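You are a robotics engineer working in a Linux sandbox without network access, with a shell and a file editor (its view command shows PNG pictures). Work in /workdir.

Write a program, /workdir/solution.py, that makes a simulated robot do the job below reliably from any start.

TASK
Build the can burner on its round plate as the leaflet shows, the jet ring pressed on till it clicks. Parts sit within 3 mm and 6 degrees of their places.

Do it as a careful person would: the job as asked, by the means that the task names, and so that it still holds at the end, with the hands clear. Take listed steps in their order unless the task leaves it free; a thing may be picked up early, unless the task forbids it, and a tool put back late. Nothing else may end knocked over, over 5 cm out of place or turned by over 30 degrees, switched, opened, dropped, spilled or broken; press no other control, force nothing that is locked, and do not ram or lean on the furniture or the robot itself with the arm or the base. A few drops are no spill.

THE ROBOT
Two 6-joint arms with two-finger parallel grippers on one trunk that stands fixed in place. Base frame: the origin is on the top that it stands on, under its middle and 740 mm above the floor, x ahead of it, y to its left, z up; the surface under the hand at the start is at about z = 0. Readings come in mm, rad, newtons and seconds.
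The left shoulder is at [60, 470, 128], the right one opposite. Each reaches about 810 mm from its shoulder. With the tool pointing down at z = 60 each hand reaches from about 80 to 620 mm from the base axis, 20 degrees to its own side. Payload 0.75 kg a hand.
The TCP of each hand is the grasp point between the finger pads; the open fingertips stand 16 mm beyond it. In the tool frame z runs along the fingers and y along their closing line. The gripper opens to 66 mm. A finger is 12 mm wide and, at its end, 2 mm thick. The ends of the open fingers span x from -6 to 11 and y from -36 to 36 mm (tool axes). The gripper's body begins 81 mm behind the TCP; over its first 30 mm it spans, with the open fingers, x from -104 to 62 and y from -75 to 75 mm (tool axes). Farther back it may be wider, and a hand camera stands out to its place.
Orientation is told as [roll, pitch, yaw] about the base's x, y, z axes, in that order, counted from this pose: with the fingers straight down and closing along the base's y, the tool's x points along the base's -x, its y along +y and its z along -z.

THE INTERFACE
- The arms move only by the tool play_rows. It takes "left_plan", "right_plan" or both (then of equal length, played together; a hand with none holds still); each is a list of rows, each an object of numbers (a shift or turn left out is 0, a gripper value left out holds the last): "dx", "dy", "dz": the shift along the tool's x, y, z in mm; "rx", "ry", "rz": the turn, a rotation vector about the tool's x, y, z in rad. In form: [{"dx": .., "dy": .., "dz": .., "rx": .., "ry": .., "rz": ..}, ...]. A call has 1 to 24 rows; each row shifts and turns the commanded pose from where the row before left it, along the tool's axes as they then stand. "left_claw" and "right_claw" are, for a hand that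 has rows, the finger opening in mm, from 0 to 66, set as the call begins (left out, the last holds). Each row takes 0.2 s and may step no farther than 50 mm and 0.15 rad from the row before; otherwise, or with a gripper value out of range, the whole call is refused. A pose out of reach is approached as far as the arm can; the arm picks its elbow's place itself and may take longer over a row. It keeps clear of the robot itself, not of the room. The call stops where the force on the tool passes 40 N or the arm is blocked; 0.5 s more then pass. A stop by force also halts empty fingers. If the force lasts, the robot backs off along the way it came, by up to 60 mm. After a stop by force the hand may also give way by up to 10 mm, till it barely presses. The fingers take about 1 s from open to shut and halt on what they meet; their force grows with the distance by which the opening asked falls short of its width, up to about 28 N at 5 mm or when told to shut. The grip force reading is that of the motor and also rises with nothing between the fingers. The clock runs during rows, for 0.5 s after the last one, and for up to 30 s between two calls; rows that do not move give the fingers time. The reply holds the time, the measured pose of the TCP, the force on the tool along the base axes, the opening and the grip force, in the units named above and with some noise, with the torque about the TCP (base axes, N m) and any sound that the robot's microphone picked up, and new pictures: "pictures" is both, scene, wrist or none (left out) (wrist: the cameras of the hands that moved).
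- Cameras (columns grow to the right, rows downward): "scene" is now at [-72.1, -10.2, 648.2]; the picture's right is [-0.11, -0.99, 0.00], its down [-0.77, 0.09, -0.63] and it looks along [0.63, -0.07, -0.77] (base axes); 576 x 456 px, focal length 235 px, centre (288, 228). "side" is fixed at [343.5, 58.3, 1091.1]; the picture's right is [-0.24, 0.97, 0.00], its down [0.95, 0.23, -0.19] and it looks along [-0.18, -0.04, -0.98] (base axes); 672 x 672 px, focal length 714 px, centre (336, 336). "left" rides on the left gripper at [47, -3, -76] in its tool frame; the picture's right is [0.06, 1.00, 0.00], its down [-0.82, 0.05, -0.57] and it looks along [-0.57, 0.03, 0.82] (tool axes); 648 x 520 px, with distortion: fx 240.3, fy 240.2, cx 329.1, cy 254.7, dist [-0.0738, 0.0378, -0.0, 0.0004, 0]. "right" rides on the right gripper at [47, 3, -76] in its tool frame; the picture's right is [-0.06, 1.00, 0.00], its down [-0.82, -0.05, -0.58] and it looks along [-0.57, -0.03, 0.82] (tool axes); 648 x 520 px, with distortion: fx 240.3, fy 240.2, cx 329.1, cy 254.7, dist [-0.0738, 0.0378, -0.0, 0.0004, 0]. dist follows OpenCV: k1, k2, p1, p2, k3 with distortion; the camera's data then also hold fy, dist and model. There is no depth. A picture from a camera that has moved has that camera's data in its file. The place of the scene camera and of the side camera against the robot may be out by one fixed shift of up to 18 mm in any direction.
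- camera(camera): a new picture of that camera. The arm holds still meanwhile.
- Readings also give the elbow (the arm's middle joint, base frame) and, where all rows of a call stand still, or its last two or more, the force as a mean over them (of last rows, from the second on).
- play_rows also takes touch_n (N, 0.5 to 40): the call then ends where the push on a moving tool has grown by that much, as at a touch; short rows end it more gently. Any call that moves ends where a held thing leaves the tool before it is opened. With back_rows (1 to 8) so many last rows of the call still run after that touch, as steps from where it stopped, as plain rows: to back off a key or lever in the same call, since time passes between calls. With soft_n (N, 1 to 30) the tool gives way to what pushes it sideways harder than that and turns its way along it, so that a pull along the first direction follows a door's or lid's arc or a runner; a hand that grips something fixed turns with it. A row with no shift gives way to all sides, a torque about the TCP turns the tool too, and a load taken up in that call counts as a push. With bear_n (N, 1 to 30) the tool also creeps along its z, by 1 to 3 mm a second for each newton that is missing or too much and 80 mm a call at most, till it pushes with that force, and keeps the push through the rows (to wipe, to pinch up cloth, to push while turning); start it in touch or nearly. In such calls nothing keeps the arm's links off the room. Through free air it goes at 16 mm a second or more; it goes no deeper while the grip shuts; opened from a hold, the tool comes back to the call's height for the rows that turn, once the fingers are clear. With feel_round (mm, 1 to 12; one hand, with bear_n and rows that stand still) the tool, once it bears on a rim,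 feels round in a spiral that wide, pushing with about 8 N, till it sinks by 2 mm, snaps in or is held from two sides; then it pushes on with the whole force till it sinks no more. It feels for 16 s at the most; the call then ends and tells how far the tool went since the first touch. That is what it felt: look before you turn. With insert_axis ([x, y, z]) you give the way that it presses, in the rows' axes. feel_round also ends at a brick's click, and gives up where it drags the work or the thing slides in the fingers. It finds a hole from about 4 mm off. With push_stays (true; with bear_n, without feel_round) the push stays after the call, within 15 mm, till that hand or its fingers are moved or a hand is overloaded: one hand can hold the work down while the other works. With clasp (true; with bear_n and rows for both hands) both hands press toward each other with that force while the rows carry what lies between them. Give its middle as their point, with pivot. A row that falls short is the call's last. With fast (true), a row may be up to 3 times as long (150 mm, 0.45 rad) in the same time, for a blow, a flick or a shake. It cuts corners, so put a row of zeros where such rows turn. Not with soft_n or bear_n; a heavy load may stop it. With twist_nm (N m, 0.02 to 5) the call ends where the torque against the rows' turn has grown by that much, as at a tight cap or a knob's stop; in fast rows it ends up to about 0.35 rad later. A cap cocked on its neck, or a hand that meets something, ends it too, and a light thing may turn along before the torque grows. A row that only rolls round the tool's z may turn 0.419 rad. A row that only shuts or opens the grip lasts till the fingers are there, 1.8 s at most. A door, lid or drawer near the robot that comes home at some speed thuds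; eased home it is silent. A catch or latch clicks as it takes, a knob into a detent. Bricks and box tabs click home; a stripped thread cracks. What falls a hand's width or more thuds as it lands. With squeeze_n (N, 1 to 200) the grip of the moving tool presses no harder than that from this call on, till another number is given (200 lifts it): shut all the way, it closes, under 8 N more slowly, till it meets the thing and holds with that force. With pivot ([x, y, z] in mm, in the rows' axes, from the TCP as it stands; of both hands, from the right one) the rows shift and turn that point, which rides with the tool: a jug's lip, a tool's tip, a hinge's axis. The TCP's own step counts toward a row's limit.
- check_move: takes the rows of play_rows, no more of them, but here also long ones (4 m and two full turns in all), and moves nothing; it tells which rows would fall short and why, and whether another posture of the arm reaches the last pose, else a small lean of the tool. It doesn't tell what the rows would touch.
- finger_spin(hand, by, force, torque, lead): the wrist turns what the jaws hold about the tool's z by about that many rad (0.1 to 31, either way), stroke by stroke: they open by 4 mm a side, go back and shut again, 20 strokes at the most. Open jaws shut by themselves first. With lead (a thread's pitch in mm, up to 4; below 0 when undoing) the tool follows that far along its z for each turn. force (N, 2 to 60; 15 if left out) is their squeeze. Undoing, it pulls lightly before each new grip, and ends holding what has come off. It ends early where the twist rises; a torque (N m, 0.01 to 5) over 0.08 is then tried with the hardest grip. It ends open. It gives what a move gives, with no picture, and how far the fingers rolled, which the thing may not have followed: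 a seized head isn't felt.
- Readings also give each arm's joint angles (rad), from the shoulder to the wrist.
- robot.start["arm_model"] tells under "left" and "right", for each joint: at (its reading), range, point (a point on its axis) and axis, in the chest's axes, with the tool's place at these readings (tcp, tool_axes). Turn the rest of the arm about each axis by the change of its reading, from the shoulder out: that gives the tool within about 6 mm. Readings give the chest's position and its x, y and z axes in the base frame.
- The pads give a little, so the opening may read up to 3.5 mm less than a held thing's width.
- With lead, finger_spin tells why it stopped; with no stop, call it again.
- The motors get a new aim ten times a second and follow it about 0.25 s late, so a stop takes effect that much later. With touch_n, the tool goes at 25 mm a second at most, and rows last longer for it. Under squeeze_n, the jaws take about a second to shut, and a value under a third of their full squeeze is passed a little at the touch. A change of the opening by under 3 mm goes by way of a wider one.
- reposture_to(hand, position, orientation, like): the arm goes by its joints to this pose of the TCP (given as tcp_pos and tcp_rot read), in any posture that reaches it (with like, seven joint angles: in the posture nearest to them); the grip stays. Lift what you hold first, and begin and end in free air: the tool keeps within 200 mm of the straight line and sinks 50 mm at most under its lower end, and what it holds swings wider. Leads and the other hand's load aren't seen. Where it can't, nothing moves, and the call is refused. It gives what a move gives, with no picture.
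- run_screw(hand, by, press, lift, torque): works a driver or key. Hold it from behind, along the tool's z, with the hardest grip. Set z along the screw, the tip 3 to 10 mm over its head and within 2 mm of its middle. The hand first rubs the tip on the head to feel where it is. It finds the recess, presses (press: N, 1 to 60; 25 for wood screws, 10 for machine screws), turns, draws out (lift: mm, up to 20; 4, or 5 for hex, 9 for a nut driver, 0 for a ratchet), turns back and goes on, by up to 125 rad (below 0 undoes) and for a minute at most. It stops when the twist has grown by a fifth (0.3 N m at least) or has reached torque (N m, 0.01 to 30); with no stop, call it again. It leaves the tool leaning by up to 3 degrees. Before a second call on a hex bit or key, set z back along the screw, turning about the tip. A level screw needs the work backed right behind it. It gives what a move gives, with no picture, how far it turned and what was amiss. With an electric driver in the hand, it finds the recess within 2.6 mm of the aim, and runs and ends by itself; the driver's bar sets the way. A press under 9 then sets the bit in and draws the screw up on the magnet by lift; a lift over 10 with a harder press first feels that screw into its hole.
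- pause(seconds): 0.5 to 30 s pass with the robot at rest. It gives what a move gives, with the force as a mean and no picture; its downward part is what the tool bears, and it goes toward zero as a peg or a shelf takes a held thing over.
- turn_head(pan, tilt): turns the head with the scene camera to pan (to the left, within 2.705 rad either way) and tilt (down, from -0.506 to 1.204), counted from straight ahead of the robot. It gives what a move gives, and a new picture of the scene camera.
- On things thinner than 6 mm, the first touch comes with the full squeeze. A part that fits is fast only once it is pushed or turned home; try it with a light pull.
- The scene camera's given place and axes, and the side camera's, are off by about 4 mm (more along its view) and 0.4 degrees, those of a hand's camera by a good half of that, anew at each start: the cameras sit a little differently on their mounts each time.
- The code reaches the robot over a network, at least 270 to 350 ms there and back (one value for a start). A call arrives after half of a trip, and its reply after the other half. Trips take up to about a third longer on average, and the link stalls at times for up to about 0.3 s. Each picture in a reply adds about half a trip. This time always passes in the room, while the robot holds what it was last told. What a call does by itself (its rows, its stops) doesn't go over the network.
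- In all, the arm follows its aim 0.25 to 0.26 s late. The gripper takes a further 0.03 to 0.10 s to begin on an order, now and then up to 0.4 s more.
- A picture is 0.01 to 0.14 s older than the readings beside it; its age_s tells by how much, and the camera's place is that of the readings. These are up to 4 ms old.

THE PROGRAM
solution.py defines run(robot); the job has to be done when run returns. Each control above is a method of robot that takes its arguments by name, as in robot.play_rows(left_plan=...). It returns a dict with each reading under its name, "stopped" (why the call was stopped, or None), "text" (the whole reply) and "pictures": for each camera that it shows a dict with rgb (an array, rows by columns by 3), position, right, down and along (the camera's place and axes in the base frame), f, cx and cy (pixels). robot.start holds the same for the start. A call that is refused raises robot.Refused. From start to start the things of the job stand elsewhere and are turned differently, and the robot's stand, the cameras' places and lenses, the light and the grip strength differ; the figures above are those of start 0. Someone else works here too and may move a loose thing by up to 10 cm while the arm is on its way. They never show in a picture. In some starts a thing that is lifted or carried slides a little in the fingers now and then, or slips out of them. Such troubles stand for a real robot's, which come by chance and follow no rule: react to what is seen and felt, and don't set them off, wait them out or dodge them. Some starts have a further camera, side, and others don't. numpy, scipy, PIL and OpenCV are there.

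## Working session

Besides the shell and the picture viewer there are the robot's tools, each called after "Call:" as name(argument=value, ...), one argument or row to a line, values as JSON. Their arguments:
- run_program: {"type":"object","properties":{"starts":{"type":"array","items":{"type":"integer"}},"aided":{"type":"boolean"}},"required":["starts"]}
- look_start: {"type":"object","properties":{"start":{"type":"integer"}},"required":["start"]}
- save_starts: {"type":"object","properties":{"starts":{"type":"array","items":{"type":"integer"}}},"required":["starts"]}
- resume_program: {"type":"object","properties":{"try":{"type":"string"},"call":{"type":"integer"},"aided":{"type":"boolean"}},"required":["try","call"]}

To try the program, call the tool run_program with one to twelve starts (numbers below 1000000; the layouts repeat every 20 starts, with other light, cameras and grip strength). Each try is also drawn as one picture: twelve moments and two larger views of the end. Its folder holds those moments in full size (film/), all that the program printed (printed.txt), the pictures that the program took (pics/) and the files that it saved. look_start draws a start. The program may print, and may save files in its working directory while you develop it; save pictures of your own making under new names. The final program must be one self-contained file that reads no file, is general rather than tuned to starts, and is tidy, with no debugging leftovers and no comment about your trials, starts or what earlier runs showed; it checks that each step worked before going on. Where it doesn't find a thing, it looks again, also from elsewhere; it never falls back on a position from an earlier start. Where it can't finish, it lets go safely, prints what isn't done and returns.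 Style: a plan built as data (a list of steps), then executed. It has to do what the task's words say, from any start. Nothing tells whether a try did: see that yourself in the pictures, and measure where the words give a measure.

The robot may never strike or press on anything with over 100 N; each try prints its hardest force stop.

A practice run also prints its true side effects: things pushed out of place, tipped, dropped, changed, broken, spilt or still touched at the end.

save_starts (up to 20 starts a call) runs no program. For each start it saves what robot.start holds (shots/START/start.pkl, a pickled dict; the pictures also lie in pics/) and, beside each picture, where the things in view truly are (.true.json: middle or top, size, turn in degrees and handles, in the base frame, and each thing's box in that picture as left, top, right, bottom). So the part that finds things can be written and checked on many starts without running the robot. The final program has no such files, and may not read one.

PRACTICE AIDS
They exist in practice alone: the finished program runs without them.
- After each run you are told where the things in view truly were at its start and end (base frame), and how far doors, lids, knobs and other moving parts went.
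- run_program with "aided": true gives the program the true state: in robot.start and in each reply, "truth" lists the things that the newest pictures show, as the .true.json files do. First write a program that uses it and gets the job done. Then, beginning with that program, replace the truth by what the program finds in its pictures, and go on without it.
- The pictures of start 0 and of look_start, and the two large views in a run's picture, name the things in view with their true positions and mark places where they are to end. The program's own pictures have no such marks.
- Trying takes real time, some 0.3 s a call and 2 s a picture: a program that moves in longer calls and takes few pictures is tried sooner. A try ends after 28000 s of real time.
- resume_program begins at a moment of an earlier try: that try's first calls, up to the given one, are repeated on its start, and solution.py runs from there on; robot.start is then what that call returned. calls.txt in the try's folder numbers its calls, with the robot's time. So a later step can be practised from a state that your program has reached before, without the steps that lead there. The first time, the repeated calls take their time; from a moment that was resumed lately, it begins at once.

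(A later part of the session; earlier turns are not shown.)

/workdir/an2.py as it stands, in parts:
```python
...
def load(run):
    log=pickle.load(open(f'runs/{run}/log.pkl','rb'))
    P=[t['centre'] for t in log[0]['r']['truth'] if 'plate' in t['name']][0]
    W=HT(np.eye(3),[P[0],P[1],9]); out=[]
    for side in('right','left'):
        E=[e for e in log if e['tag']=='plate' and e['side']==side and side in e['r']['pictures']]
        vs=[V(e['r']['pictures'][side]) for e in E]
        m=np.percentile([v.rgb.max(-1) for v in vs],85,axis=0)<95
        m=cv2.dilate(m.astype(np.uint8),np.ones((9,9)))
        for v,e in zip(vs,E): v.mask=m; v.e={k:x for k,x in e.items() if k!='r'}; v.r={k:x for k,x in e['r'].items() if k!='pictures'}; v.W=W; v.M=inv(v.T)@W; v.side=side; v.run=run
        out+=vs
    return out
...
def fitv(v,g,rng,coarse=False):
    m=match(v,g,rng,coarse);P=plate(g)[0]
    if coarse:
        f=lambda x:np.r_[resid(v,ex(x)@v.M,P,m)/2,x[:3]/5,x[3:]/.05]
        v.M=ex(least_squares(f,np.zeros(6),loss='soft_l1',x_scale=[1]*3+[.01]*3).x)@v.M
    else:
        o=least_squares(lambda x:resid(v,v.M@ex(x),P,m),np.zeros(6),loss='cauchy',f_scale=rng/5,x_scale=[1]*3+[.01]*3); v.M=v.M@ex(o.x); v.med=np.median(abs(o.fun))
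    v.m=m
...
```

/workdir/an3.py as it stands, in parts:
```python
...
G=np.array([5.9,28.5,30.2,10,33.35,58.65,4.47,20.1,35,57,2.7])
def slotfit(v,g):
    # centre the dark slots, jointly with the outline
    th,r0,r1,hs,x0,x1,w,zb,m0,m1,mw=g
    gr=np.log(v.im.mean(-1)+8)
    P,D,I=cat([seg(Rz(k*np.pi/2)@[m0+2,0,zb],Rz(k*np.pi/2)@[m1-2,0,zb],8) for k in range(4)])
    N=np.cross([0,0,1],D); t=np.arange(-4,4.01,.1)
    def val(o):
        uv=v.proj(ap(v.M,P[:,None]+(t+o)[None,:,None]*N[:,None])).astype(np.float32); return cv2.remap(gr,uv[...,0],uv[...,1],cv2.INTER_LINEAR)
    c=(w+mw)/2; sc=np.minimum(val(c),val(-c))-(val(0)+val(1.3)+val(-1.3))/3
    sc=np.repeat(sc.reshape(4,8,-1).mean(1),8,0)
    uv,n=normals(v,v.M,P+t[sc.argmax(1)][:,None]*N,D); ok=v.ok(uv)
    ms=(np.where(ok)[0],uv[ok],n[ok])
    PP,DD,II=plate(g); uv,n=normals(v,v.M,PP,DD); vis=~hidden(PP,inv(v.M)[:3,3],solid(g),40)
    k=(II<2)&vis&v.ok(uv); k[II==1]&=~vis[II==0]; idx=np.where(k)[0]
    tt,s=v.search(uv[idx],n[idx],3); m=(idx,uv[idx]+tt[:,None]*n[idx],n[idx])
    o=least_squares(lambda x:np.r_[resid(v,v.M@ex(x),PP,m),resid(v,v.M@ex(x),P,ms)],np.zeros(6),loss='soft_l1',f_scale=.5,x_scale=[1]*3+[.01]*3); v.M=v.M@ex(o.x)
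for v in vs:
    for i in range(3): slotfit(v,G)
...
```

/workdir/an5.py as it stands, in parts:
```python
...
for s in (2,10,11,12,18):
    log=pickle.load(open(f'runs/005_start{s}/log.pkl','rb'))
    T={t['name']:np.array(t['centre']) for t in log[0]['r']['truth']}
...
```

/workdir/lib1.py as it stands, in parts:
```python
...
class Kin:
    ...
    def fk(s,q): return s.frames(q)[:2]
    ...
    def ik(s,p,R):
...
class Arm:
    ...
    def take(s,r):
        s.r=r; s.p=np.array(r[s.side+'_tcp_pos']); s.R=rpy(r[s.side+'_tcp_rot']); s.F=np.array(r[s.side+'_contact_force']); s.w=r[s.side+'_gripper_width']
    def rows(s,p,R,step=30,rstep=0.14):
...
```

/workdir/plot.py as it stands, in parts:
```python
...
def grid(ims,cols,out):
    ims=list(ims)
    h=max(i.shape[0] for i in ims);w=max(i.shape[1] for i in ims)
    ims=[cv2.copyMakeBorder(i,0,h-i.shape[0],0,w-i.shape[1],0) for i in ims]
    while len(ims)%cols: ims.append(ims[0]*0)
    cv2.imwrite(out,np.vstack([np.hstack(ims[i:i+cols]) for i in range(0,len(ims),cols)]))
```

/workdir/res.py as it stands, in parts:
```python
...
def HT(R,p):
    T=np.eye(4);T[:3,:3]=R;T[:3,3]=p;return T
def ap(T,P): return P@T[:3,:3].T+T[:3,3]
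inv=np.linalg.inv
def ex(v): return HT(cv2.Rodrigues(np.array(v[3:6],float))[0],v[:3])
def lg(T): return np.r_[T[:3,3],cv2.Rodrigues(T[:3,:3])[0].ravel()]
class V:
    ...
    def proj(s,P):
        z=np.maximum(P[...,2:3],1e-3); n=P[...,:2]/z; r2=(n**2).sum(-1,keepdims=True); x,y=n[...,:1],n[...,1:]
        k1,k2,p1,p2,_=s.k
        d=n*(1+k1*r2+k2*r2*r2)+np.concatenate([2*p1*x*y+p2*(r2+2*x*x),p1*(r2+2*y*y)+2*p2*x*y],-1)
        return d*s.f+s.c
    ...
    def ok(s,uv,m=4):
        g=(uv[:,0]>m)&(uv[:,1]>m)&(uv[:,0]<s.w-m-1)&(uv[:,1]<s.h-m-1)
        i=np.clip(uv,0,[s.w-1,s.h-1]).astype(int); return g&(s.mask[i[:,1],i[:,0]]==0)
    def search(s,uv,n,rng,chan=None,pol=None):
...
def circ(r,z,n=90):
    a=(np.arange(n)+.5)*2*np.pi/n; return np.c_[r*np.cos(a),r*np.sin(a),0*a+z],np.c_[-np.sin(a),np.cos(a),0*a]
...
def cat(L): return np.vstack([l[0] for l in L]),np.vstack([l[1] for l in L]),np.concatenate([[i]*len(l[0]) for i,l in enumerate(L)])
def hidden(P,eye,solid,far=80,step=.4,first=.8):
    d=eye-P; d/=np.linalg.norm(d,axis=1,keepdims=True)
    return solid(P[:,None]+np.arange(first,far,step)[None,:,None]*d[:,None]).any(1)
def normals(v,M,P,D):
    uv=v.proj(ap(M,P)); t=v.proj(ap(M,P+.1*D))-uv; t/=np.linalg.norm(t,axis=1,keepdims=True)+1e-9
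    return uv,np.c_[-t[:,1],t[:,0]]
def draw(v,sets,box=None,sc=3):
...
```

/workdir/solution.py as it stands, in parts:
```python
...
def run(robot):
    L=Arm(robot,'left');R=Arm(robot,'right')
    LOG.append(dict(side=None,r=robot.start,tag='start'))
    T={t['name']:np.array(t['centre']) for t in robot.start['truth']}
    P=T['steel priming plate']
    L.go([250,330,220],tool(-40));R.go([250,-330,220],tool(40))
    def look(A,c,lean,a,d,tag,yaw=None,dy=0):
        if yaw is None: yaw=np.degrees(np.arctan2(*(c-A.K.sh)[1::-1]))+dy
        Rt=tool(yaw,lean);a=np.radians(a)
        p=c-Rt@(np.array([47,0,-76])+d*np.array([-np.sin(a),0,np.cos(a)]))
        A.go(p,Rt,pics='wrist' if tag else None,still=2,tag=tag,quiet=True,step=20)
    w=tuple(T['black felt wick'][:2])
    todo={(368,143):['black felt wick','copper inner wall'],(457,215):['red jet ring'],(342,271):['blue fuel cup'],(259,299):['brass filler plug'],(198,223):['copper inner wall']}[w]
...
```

View /workdir/v/a.png

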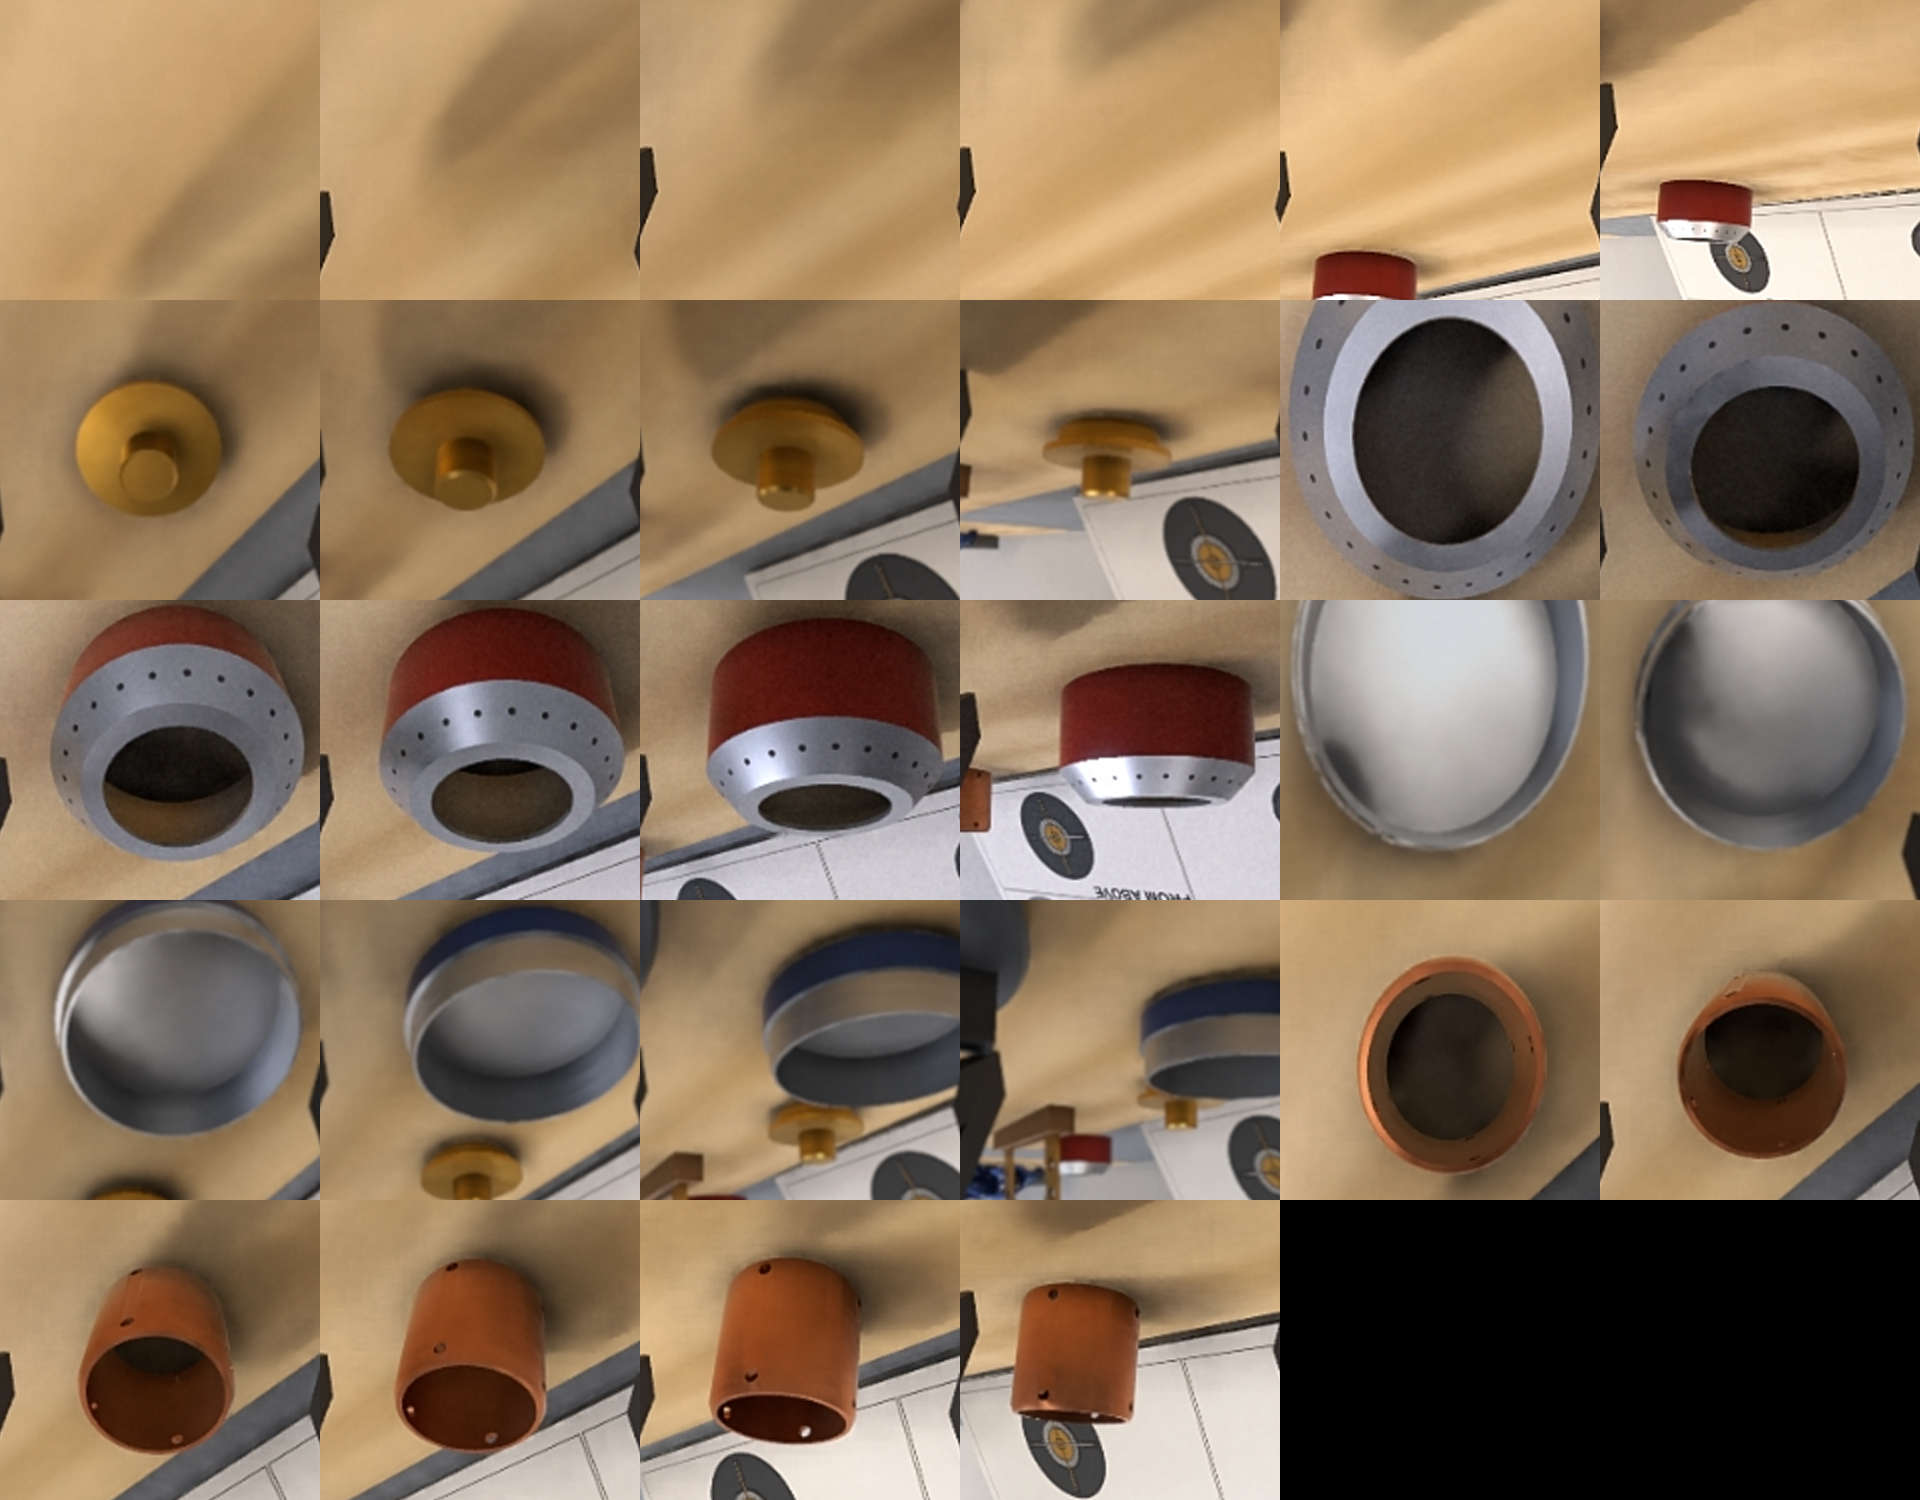

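```bash
cd /workdir; cat > an6.py <<'E'
from an2 import *
import re
src=open('an3.py').read(); exec(src[src.index('def slotfit'):src.index('for v in vs:')])
G=np.array([5.71,28.2,30.3,9.5,33.35,58.65,4.47,20.,35.1,56.95,2.65])
MOUNT={'right':ex([47.1,3.05,-75.95,-0.4684,-0.4978,1.5751]),'left':ex([46.95,-2.9,-77.05,-0.4897,-0.4623,1.4597])}
def cam(v,x):
    K=Kin(v.side);X=MOUNT[v.side];T=v.T@inv(X);q=K.ik(T[:3,3],T[:3,:3])
    if abs(q[3])>2: q=q*[1,1,1,1,-1,1]+[0,0,0,np.pi,0,np.pi]
    return HT(*K.fk(q+x[:6]))@X@ex(x[6:])
out=[]
for s in (2,10,11,12,18):
    log=pickle.load(open(f'runs/005_start{s}/log.pkl','rb'))
    T={t['name']:t for t in log[0]['r']['truth']}
    P=T['steel priming plate']['centre'];W=HT(np.eye(3),[P[0],P[1],9])
    for side in('left','right'):
        E=[e for e in log if e['side']==side and side in e['r']['pictures']]
        vs=[V(e['r']['pictures'][side]) for e in E]
        m=np.percentile([v.rgb.max(-1) for v,e in zip(vs,E) if e['r'][side+'_gripper_width']>65],85,axis=0)<95
        m=cv2.dilate(m.astype(np.uint8),np.ones((9,9)))
        for v,e in zip(vs,E): v.mask=m;v.side=side;v.tag=e['tag'];v.s=s;v.W=W;v.M=inv(v.T)@W;v.claw=e['r'][side+'_gripper_width'];v.truth=T.get(v.tag)
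        S=[v for v in vs if v.tag=='plate']
        x=np.zeros(12)
        if S:
            for v in S:
                for r in (30,15,8,4): fitv(v,G,r,True)
                for i in range(4): slotfit(v,G)
                for i in range(3): fitv(v,G,1.5)
            f=lambda x:np.array([lg(inv(W)@cam(v,x)@v.M)*[1,1,1,100,100,100] for v in S])
            sg=np.r_[[.04]*6,[2]*3,[.005]*3]
            x=least_squares(lambda x:np.r_[f(x).ravel()/.3,x/sg],x,x_scale=sg,loss='soft_l1',f_scale=2).x
            print(s,side,[round(v.med,2) for v in S],f(x).std(),np.degrees(x[:6]),x[6:9])
        for v in vs: v.C=cam(v,x); v.x=x; v.im=None
        out+=[v for v in vs if v.tag!='plate']
pickle.dump(out,open('v/vs3.pkl','wb'))
E
python3 an6.py | sed 's/np.float64//g'; cat > an7.py <<'E'
from res import *
vs=pickle.load(open('v/vs3.pkl','rb'))
old=[v for v in pickle.load(open('v/vs2.pkl','rb')) if v.run=='004_start6' and v.med<.2]
# rims (r,z), fixed mask, profile builder
SH={
 'ring':(np.array([[27.5,0],[27.5,21],[20.5,30],[15.5,30]]),[(0,0),(0,1),(1,0)],lambda g:[g[0],g[1],g[2],g[3],g[3]-[0,1],g[2]-[1,1],g[1]-[1,0],g[0]-[1,0]]),
 'cup':(np.array([[26.5,1.5],[26.5,9],[25,10],[24.6,18],[24,1.5]]),[(0,0),(1,0),(3,1)],lambda g:[[0,0],[25,0],g[0],g[1],g[2],g[3],g[3]-[.4,0],g[4],[0,g[4][1]]]),
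 'wall':(np.array([[17.5,1.5],[17.5,32.5],[16.2,34],[16,0]]),[(0,0),(1,0),(2,1)],lambda g:list(g)),
 'plug':(np.array([[18.5,6],[18.5,8],[6.5,8],[6.5,19.5],[14,0]]),[(0,0),(1,0),(3,1)],lambda g:[[0,0],g[4],[15,g[0][1]],g[0],g[1],g[2],g[3],[0,g[3][1]]]),
 'wick':(np.array([[22.5,1],[22.5,25],[19.5,26],[19,0]]),[(0,0),(1,0),(2,1)],lambda g:list(g)),
}
def solid(poly):
    m=np.zeros((400,400),np.uint8);cv2.fillPoly(m,[np.round((np.array(poly,float)+[0,2])*10).astype(np.int32)],1)
    return lambda P:m[np.clip((P[...,2]+2)*10+.5,0,399).astype(int),np.minimum(np.hypot(P[...,0],P[...,1])*10+.5,399).astype(int)]>0
mod=lambda g:cat([circ(r,z,72) for r,z in g])
ims=[]
for name,(g,fixed,prof) in SH.items():
    g=g.astype(float)
    if name=='wick':
        S=[]
        for v in old:
            v.M0=v.M@inv(v.W)@HT(np.eye(3),[198,27,9]);uv=v.proj(ap(v.M0,np.array([[0,0,13.]])))
            if v.M0[2,3]>60 and v.ok(uv,55)[0]: S.append(v)
    else:
        S=[v for v in vs if name in v.tag and v.s!=2]
        for v in S: v.M0=inv(v.C)@HT(np.eye(3),v.truth['centre'][:2]+[9])
    for v in S: v.M=v.M0; v.im=cv2.GaussianBlur(v.rgb.astype(np.float32),(0,0),0.7)
    free=[(i,j) for i in range(len(g)) for j in range(2) if (i,j) not in fixed]
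    for it,rng in enumerate((6,4,3,3,2.5,2,2,1.5,1.5,1.5)):
        P,D,I=mod(g);sol=solid(prof(g))
        for v in S:
            uv,n=normals(v,v.M,P,D);v.vis=~hidden(P,inv(v.M)[:3,3],sol,70,.2,1.2);idx=np.where(v.vis&v.ok(uv))[0]
            t,s=v.search(uv[idx],n[idx],rng);k=s>1.5;v.m=(idx[k],(uv[idx]+t[:,None]*n[idx])[k],n[idx][k])
        def f(x):
            h=g.copy()
            for (i,j),d in zip(free,x): h[i,j]+=d
            P=mod(h)[0];o=[x[:len(free)]*(100 if it<2 else 1)]
            for v,y in zip(S,x[len(free):].reshape(-1,6)):
                M=v.M@ex(y);r=((v.proj(ap(M,P[v.m[0]]))-v.m[1])*v.m[2]).sum(1);c=rng/4
                o+=[np.sign(r)*c*np.sqrt(np.log1p((r/c)**2)),lg(inv(v.M0)@M)/[2,2,2,.002,.002,.002]];v.med=np.median(abs(r))
            return np.concatenate(o)
        x=least_squares(f,np.zeros(len(free)+6*len(S)),x_scale='jac',max_nfev=8).x
        for (i,j),d in zip(free,x): g[i,j]+=d
        for v,y in zip(S,x[len(free):].reshape(-1,6)): v.M=v.M@ex(y)
    print(name,len(S),g.round(2).tolist(),np.array([v.med for v in S]),np.mean([lg(inv(v.M0)@v.M)[:3] for v in S],0))
    for v in S[-5:][:5] if len(S)>4 else S+S[-1:]:
        uv=v.proj(ap(v.M,mod(g)[0]))[v.vis];c=(uv.max(0)+uv.min(0))/2
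        ims.append(draw(v,[(uv[::2],(0,255,0))],[c[0]-75,c[1]-70,c[0]+75,c[1]+70],2))
grid(ims,5,'v/a.png')
E
time python3 an7.py
```

```text
Traceback (most recent call last):
  File "/workdir/an6.py", line 30, in <module>
    x=least_squares(lambda x:np.r_[f(x).ravel()/.3,x/sg],x,x_scale=sg,loss='soft_l1',f_scale=2).x
      ~~~~~~~~~~~~~^^^^^^^^^^^^^^^^^^^^^^^^^^^^^^^^^^^^^^^^^^^^^^^^^^^^^^^^^^^^^^^^^^^^^^^^^^^^
  File "/workdir/an6.py", line 30, in <lambda>
    x=least_squares(lambda x:np.r_[f(x).ravel()/.3,x/sg],x,x_scale=sg,loss='soft_l1',f_scale=2).x
                                   ~^^^
  File "/workdir/an6.py", line 28, in <lambda>
    f=lambda x:np.array([lg(inv(W)@cam(v,x)@v.M)*[1,1,1,100,100,100] for v in S])
                                   ~~~^^^^^
  File "/workdir/an6.py", line 9, in cam
    return HT(*K.fk(q+x[:6]))@X@ex(x[6:])
           ~~^^^^^^^^^^^^^^^^
  File "/workdir/res.py", line 6, in HT
    T=np.eye(4);T[:3,:3]=R;T[:3,3]=p;return T
                           ~^^^^^^
ValueError: could not broadcast input array from shape (3,3) into shape (3,)
Traceback (most recent call last):
  File "/workdir/an7.py", line 2, in <module>
    vs=pickle.load(open('v/vs3.pkl','rb'))
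                   ~~~~^^^^^^^^^^^^^^^^^^
FileNotFoundError: [Errno 2] No such file or directory: 'v/vs3.pkl'

real	0m0.466s
user	0m0.609s
sys	0m0.052s
```

View /workdir/v/a.png

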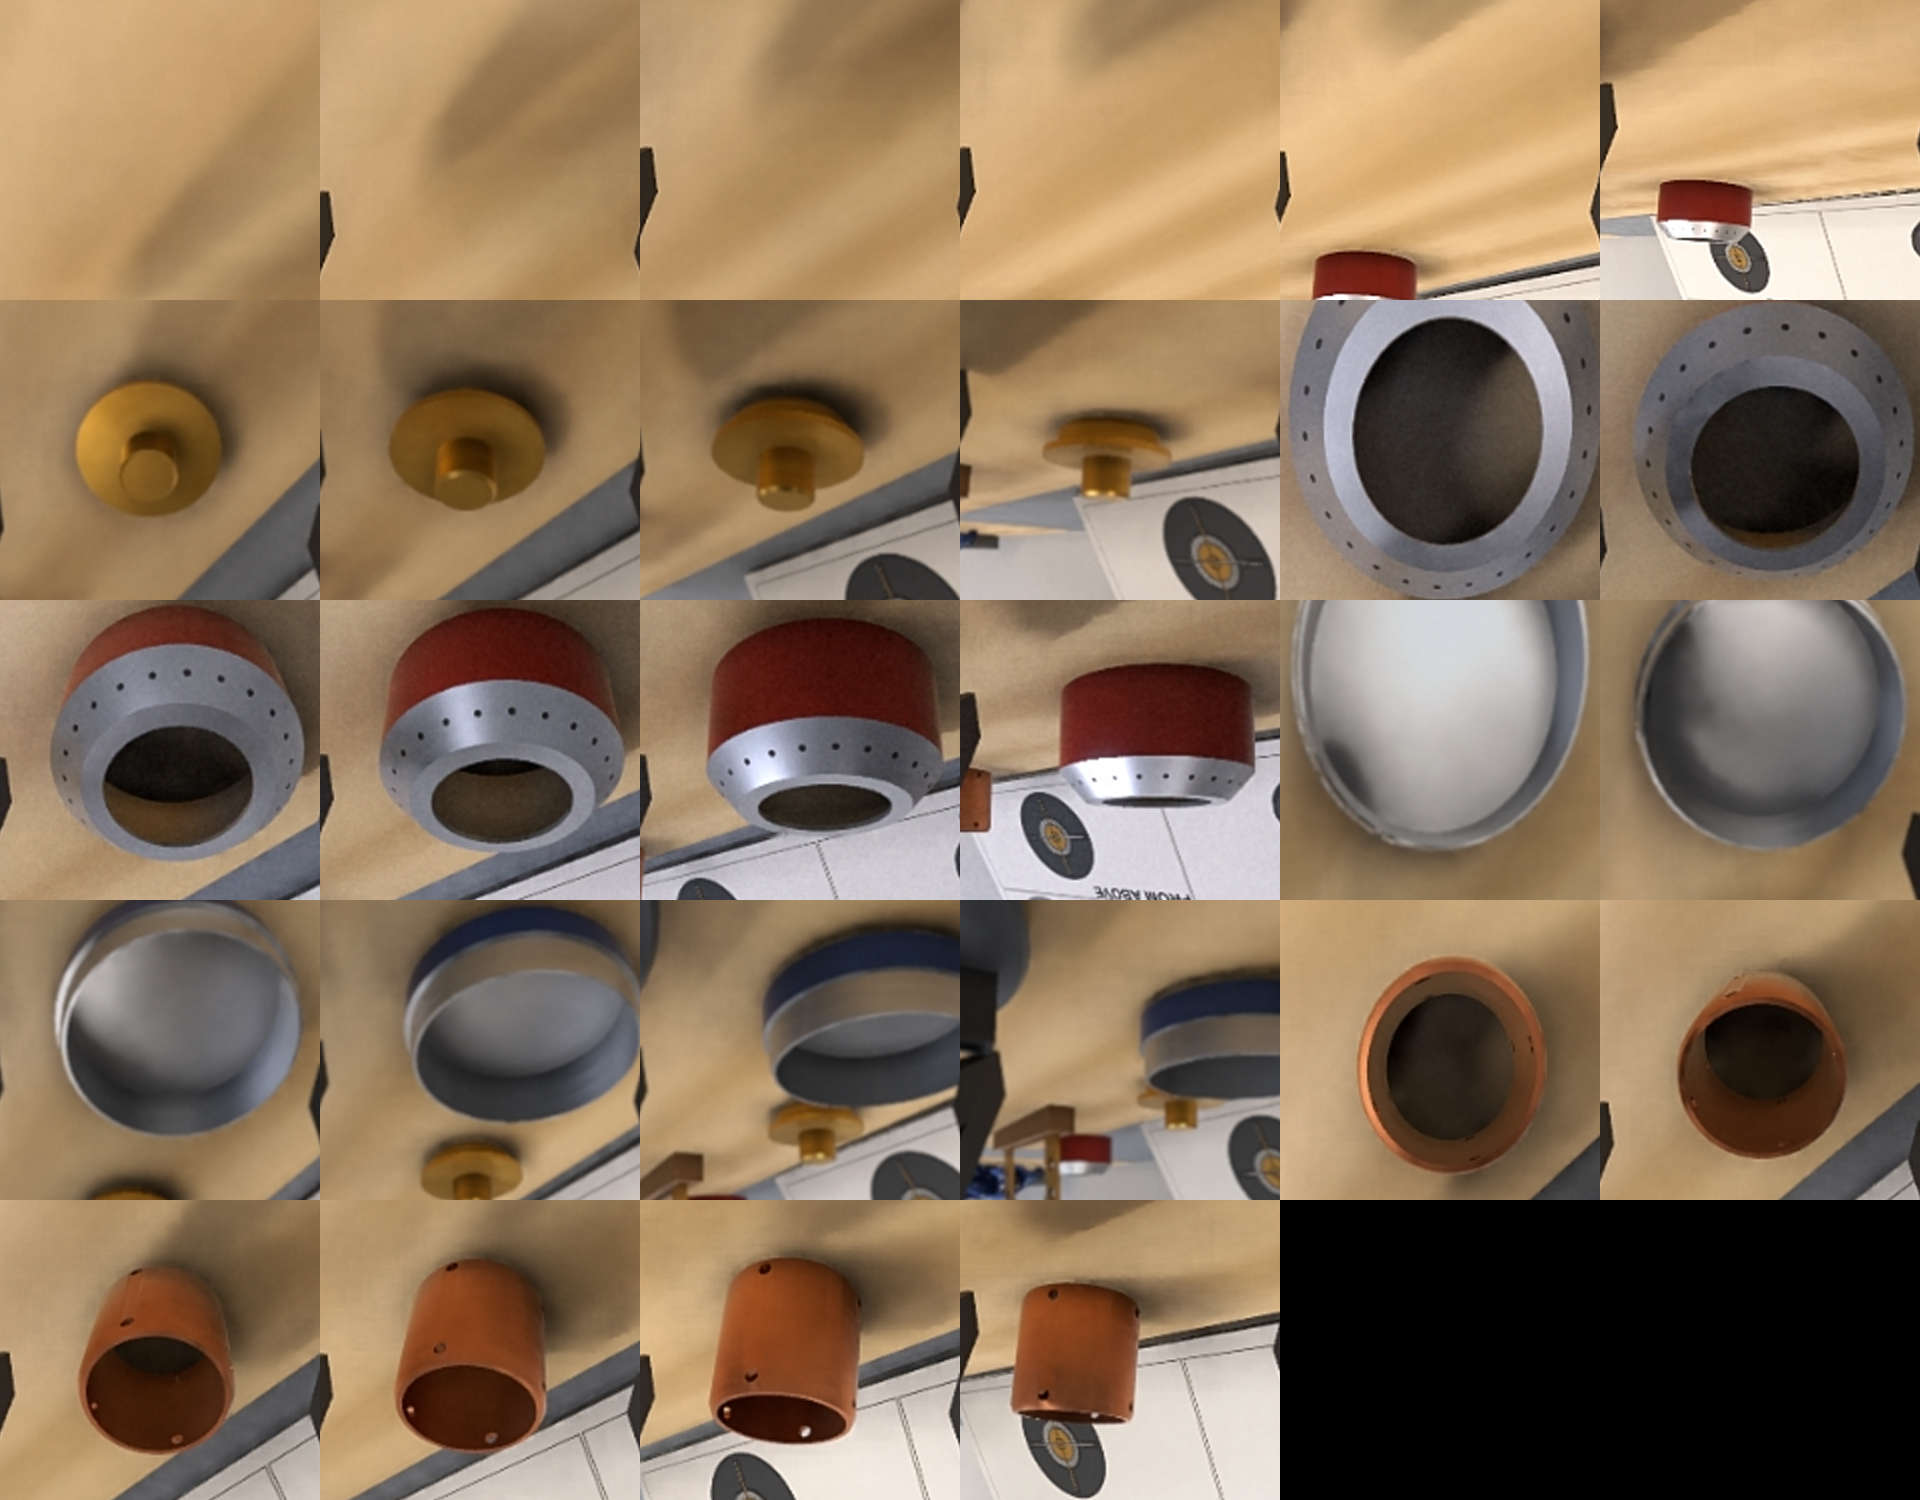

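```bash
cd /workdir; rm v/a.png; sed -i 's/HT(\*K.fk(q+x\[:6\]))/HT(*K.fk(q+x[:6])[::-1])/' an6.py; python3 an6.py | sed 's/np.float64//g'; python3 an7.py
```

```text
2 left [(0.15), (0.14), (0.13), (0.13)] 0.2428474709505332 [-0.67  0.65 -0.17  2.96  0.13 -2.53] [-2.13  3.24 -1.43]
10 left [(0.34), (0.18), (0.23), (0.26)] 0.129029434786668 [ 0.45  0.07  0.14  0.02  0.76 -0.31] [0.09 0.21 0.73]
10 right [(0.17), (0.13), (0.12), (0.17)] 0.3065432748104617 [ 0.42  0.16  0.83 -0.08 -2.38  1.8 ] [ 0.34 -1.36  0.36]
11 left [(0.2), (0.14), (0.16), (0.15)] 0.10591752385177884 [-0.64 -0.05  0.58  0.75 -1.73  2.72] [-1.53 -2.86  1.09]
12 left [(0.34), (0.22), (0.21), (0.27)] 0.29653134776887785 [-2.41  1.2  -0.65  4.89 -1.74  1.48] [-0.24 -0.81  0.23]
12 right [(0.48), (0.28), (0.26), (0.27)] 0.7748849322815322 [-1.63 -0.92  1.6   1.24 -0.27 -2.62] [ 4.64 -1.88  0.82]
18 left [(0.18), (0.12), (0.15), (0.13)] 0.2859126150537005 [ 0.77 -0.36 -0.09 -1.43  0.95 -1.95] [-0.01 -1.12 -2.64]
ring 6 [[27.5, 0.0], [27.5, 21.0], [20.5, 30.0], [15.5, 30.0]] [0.81 0.72 0.75 0.84 0.92 0.96] [-0. -0.  0.]
cup 6 [[26.5, 1.5], [26.5, 9.0], [25.0, 10.0], [24.6, 18.0], [24.0, 1.5]] [0.73 0.89 0.85 0.79 0.94 0.73] [ 0. -0.  0.]
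wall 6 [[17.5, 1.5], [17.5, 32.5], [16.2, 34.0], [16.0, 0.0]] [0.91 0.92 0.67 0.62 0.81 0.75] [-0.  0.  0.]
plug 4 [[18.5, 6.0], [18.5, 8.0], [6.5, 8.0], [6.5, 19.5], [14.0, 0.0]] [0.76 0.93 0.84 0.78] [-0.  0.  0.]
wick 9 [[22.5, 1.0], [22.5, 25.0], [19.5, 26.0], [19.0, 0.0]] [0.49 0.94 0.85 1.06 0.84 0.6  0.91 0.45 0.52] [-0.  0.  0.]
```

View /workdir/v/a.png

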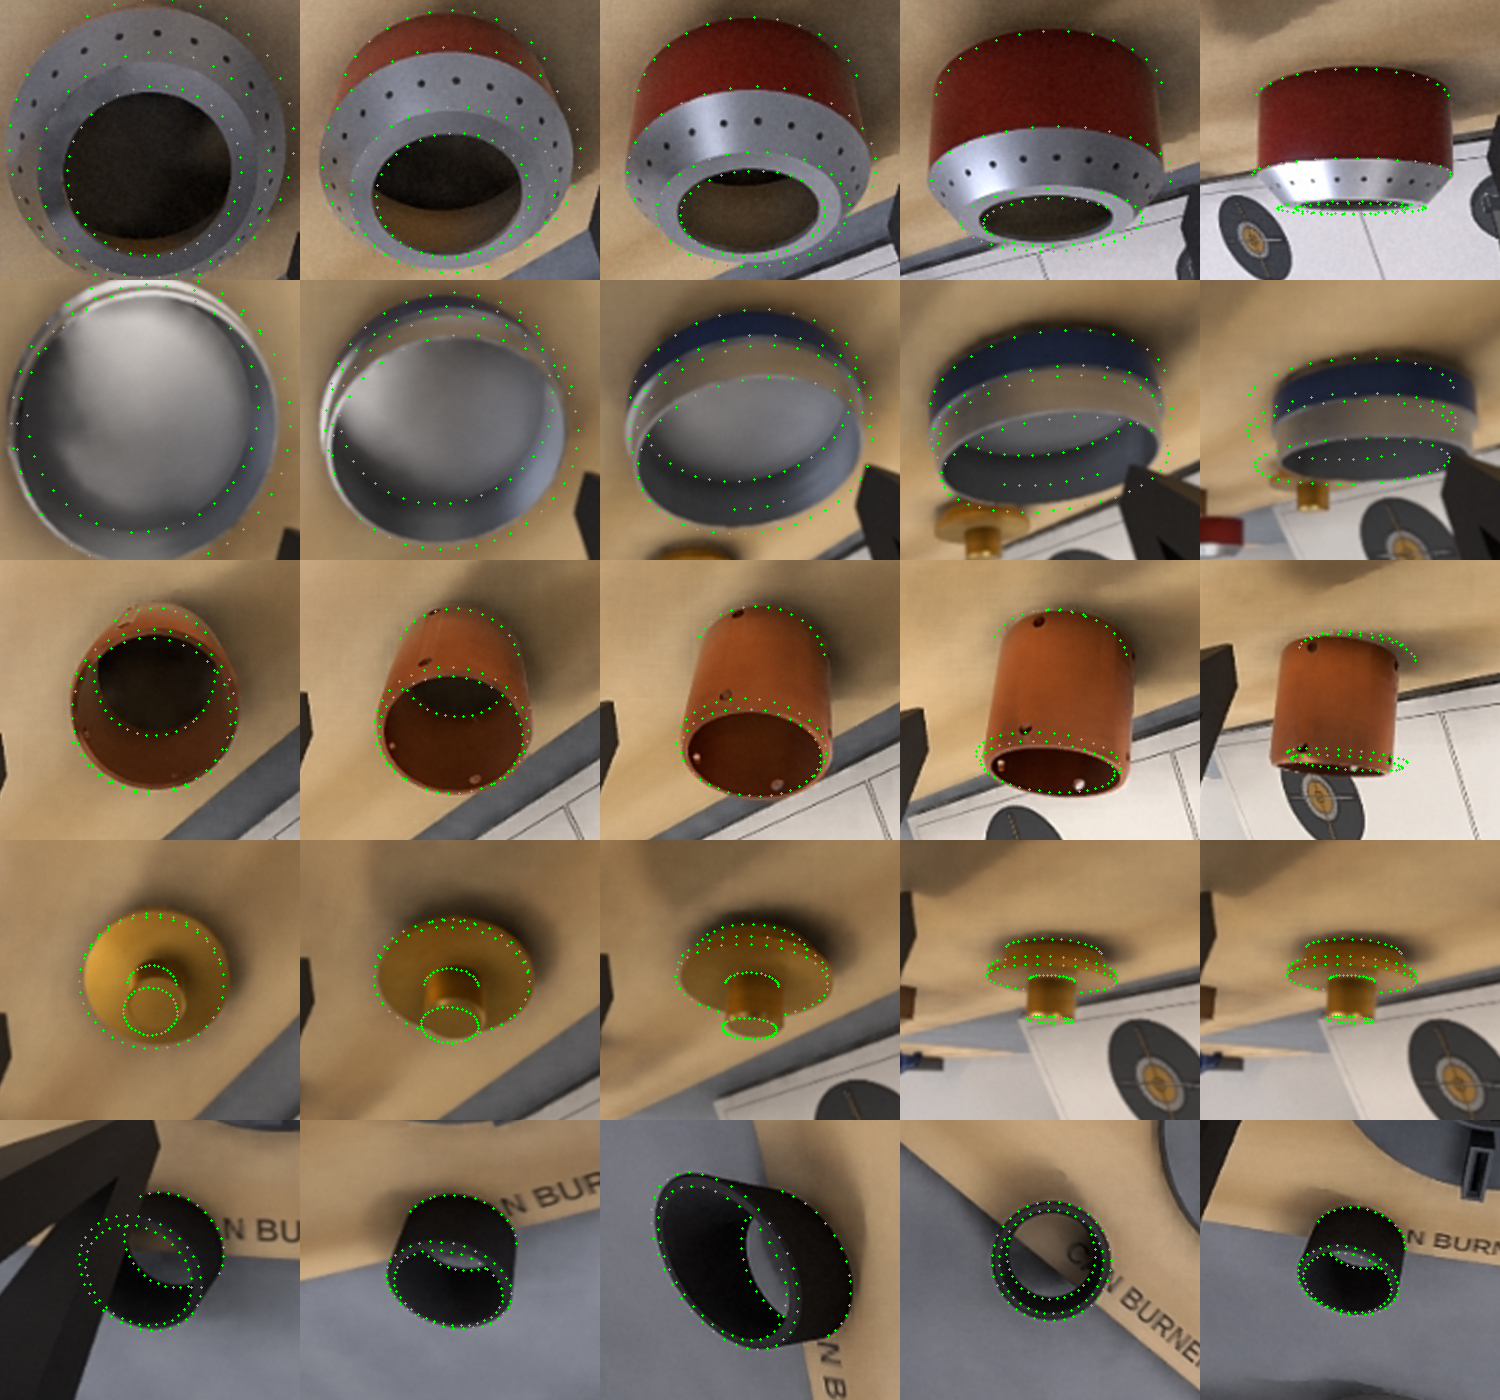

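```bash
cd /workdir; sed -i "s/x_scale='jac',max_nfev=8/method='lm',ftol=1e-4/; s/(6,4,3,3,2.5,2,2,1.5,1.5,1.5)/(14,10,7,5,4,4,3,3,2.5,2,2,1.5,1.5,1.5)/; s/100 if it<2/100 if it<5/; s/\[2,2,2,.002,.002,.002\]/[3,3,3,.005,.005,.005]/; s/S\[-5:\]\[:5\] if len(S)>4 else S+S\[-1:\]/S[-4:]/; s/grid(ims,5/grid(ims,4/" an7.py; time python3 an7.py
cat > an8.py <<'E'
from res import *
vs=pickle.load(open('v/vs3.pkl','rb'))
ims=[]
for n,k in (('steel',6),('brass',2)):
    v=[v for v in vs if v.s==10 and n+' pot' in v.tag][k]
    c=v.truth['centre']; y,z=np.meshgrid(np.arange(66,-66,-1/7),np.arange(84,-4,-1/7))
    uv=v.proj(ap(inv(v.C),np.stack([0*y+c[0],y+c[1],z+9],-1))).astype(np.float32)
    im=cv2.remap(v.rgb[...,::-1].copy(),uv[...,0],uv[...,1],cv2.INTER_CUBIC)
    for a in range(-60,61,10):
        for b in range(0,81,10): cv2.circle(im,((66-a)*7,(84-b)*7),1,(0,0,255),-1)
    ims.append(im)
grid(ims,2,'v/b.png')
E
python3 an8.py
```

```text
ring 6 [[27.5, 0.0], [27.5, 21.0], [20.5, 30.0], [15.5, 30.0]] [0.81 0.72 0.75 0.84 0.92 0.94] [-0. -0.  0.]
cup 6 [[26.5, 1.5], [26.5, 9.0], [25.0, 10.0], [24.6, 18.0], [24.0, 1.5]] [0.73 0.89 0.85 0.79 0.94 0.72] [ 0. -0.  0.]
wall 6 [[17.5, 1.5], [17.5, 32.5], [16.2, 34.0], [16.0, 0.0]] [0.92 0.92 0.67 0.62 0.81 0.75] [-0.  0.  0.]
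plug 4 [[18.5, 6.0], [18.5, 8.0], [6.5, 8.0], [6.5, 19.5], [14.0, 0.0]] [0.76 0.93 0.84 0.8 ] [-0.  0.  0.]
wick 9 [[22.5, 1.0], [22.5, 25.0], [19.5, 26.0], [19.0, 0.0]] [0.49 0.94 0.85 1.06 0.85 0.6  0.91 0.45 0.52] [-0.  0.  0.]
real	0m7.975s
user	0m7.945s
sys	0m0.175s
```

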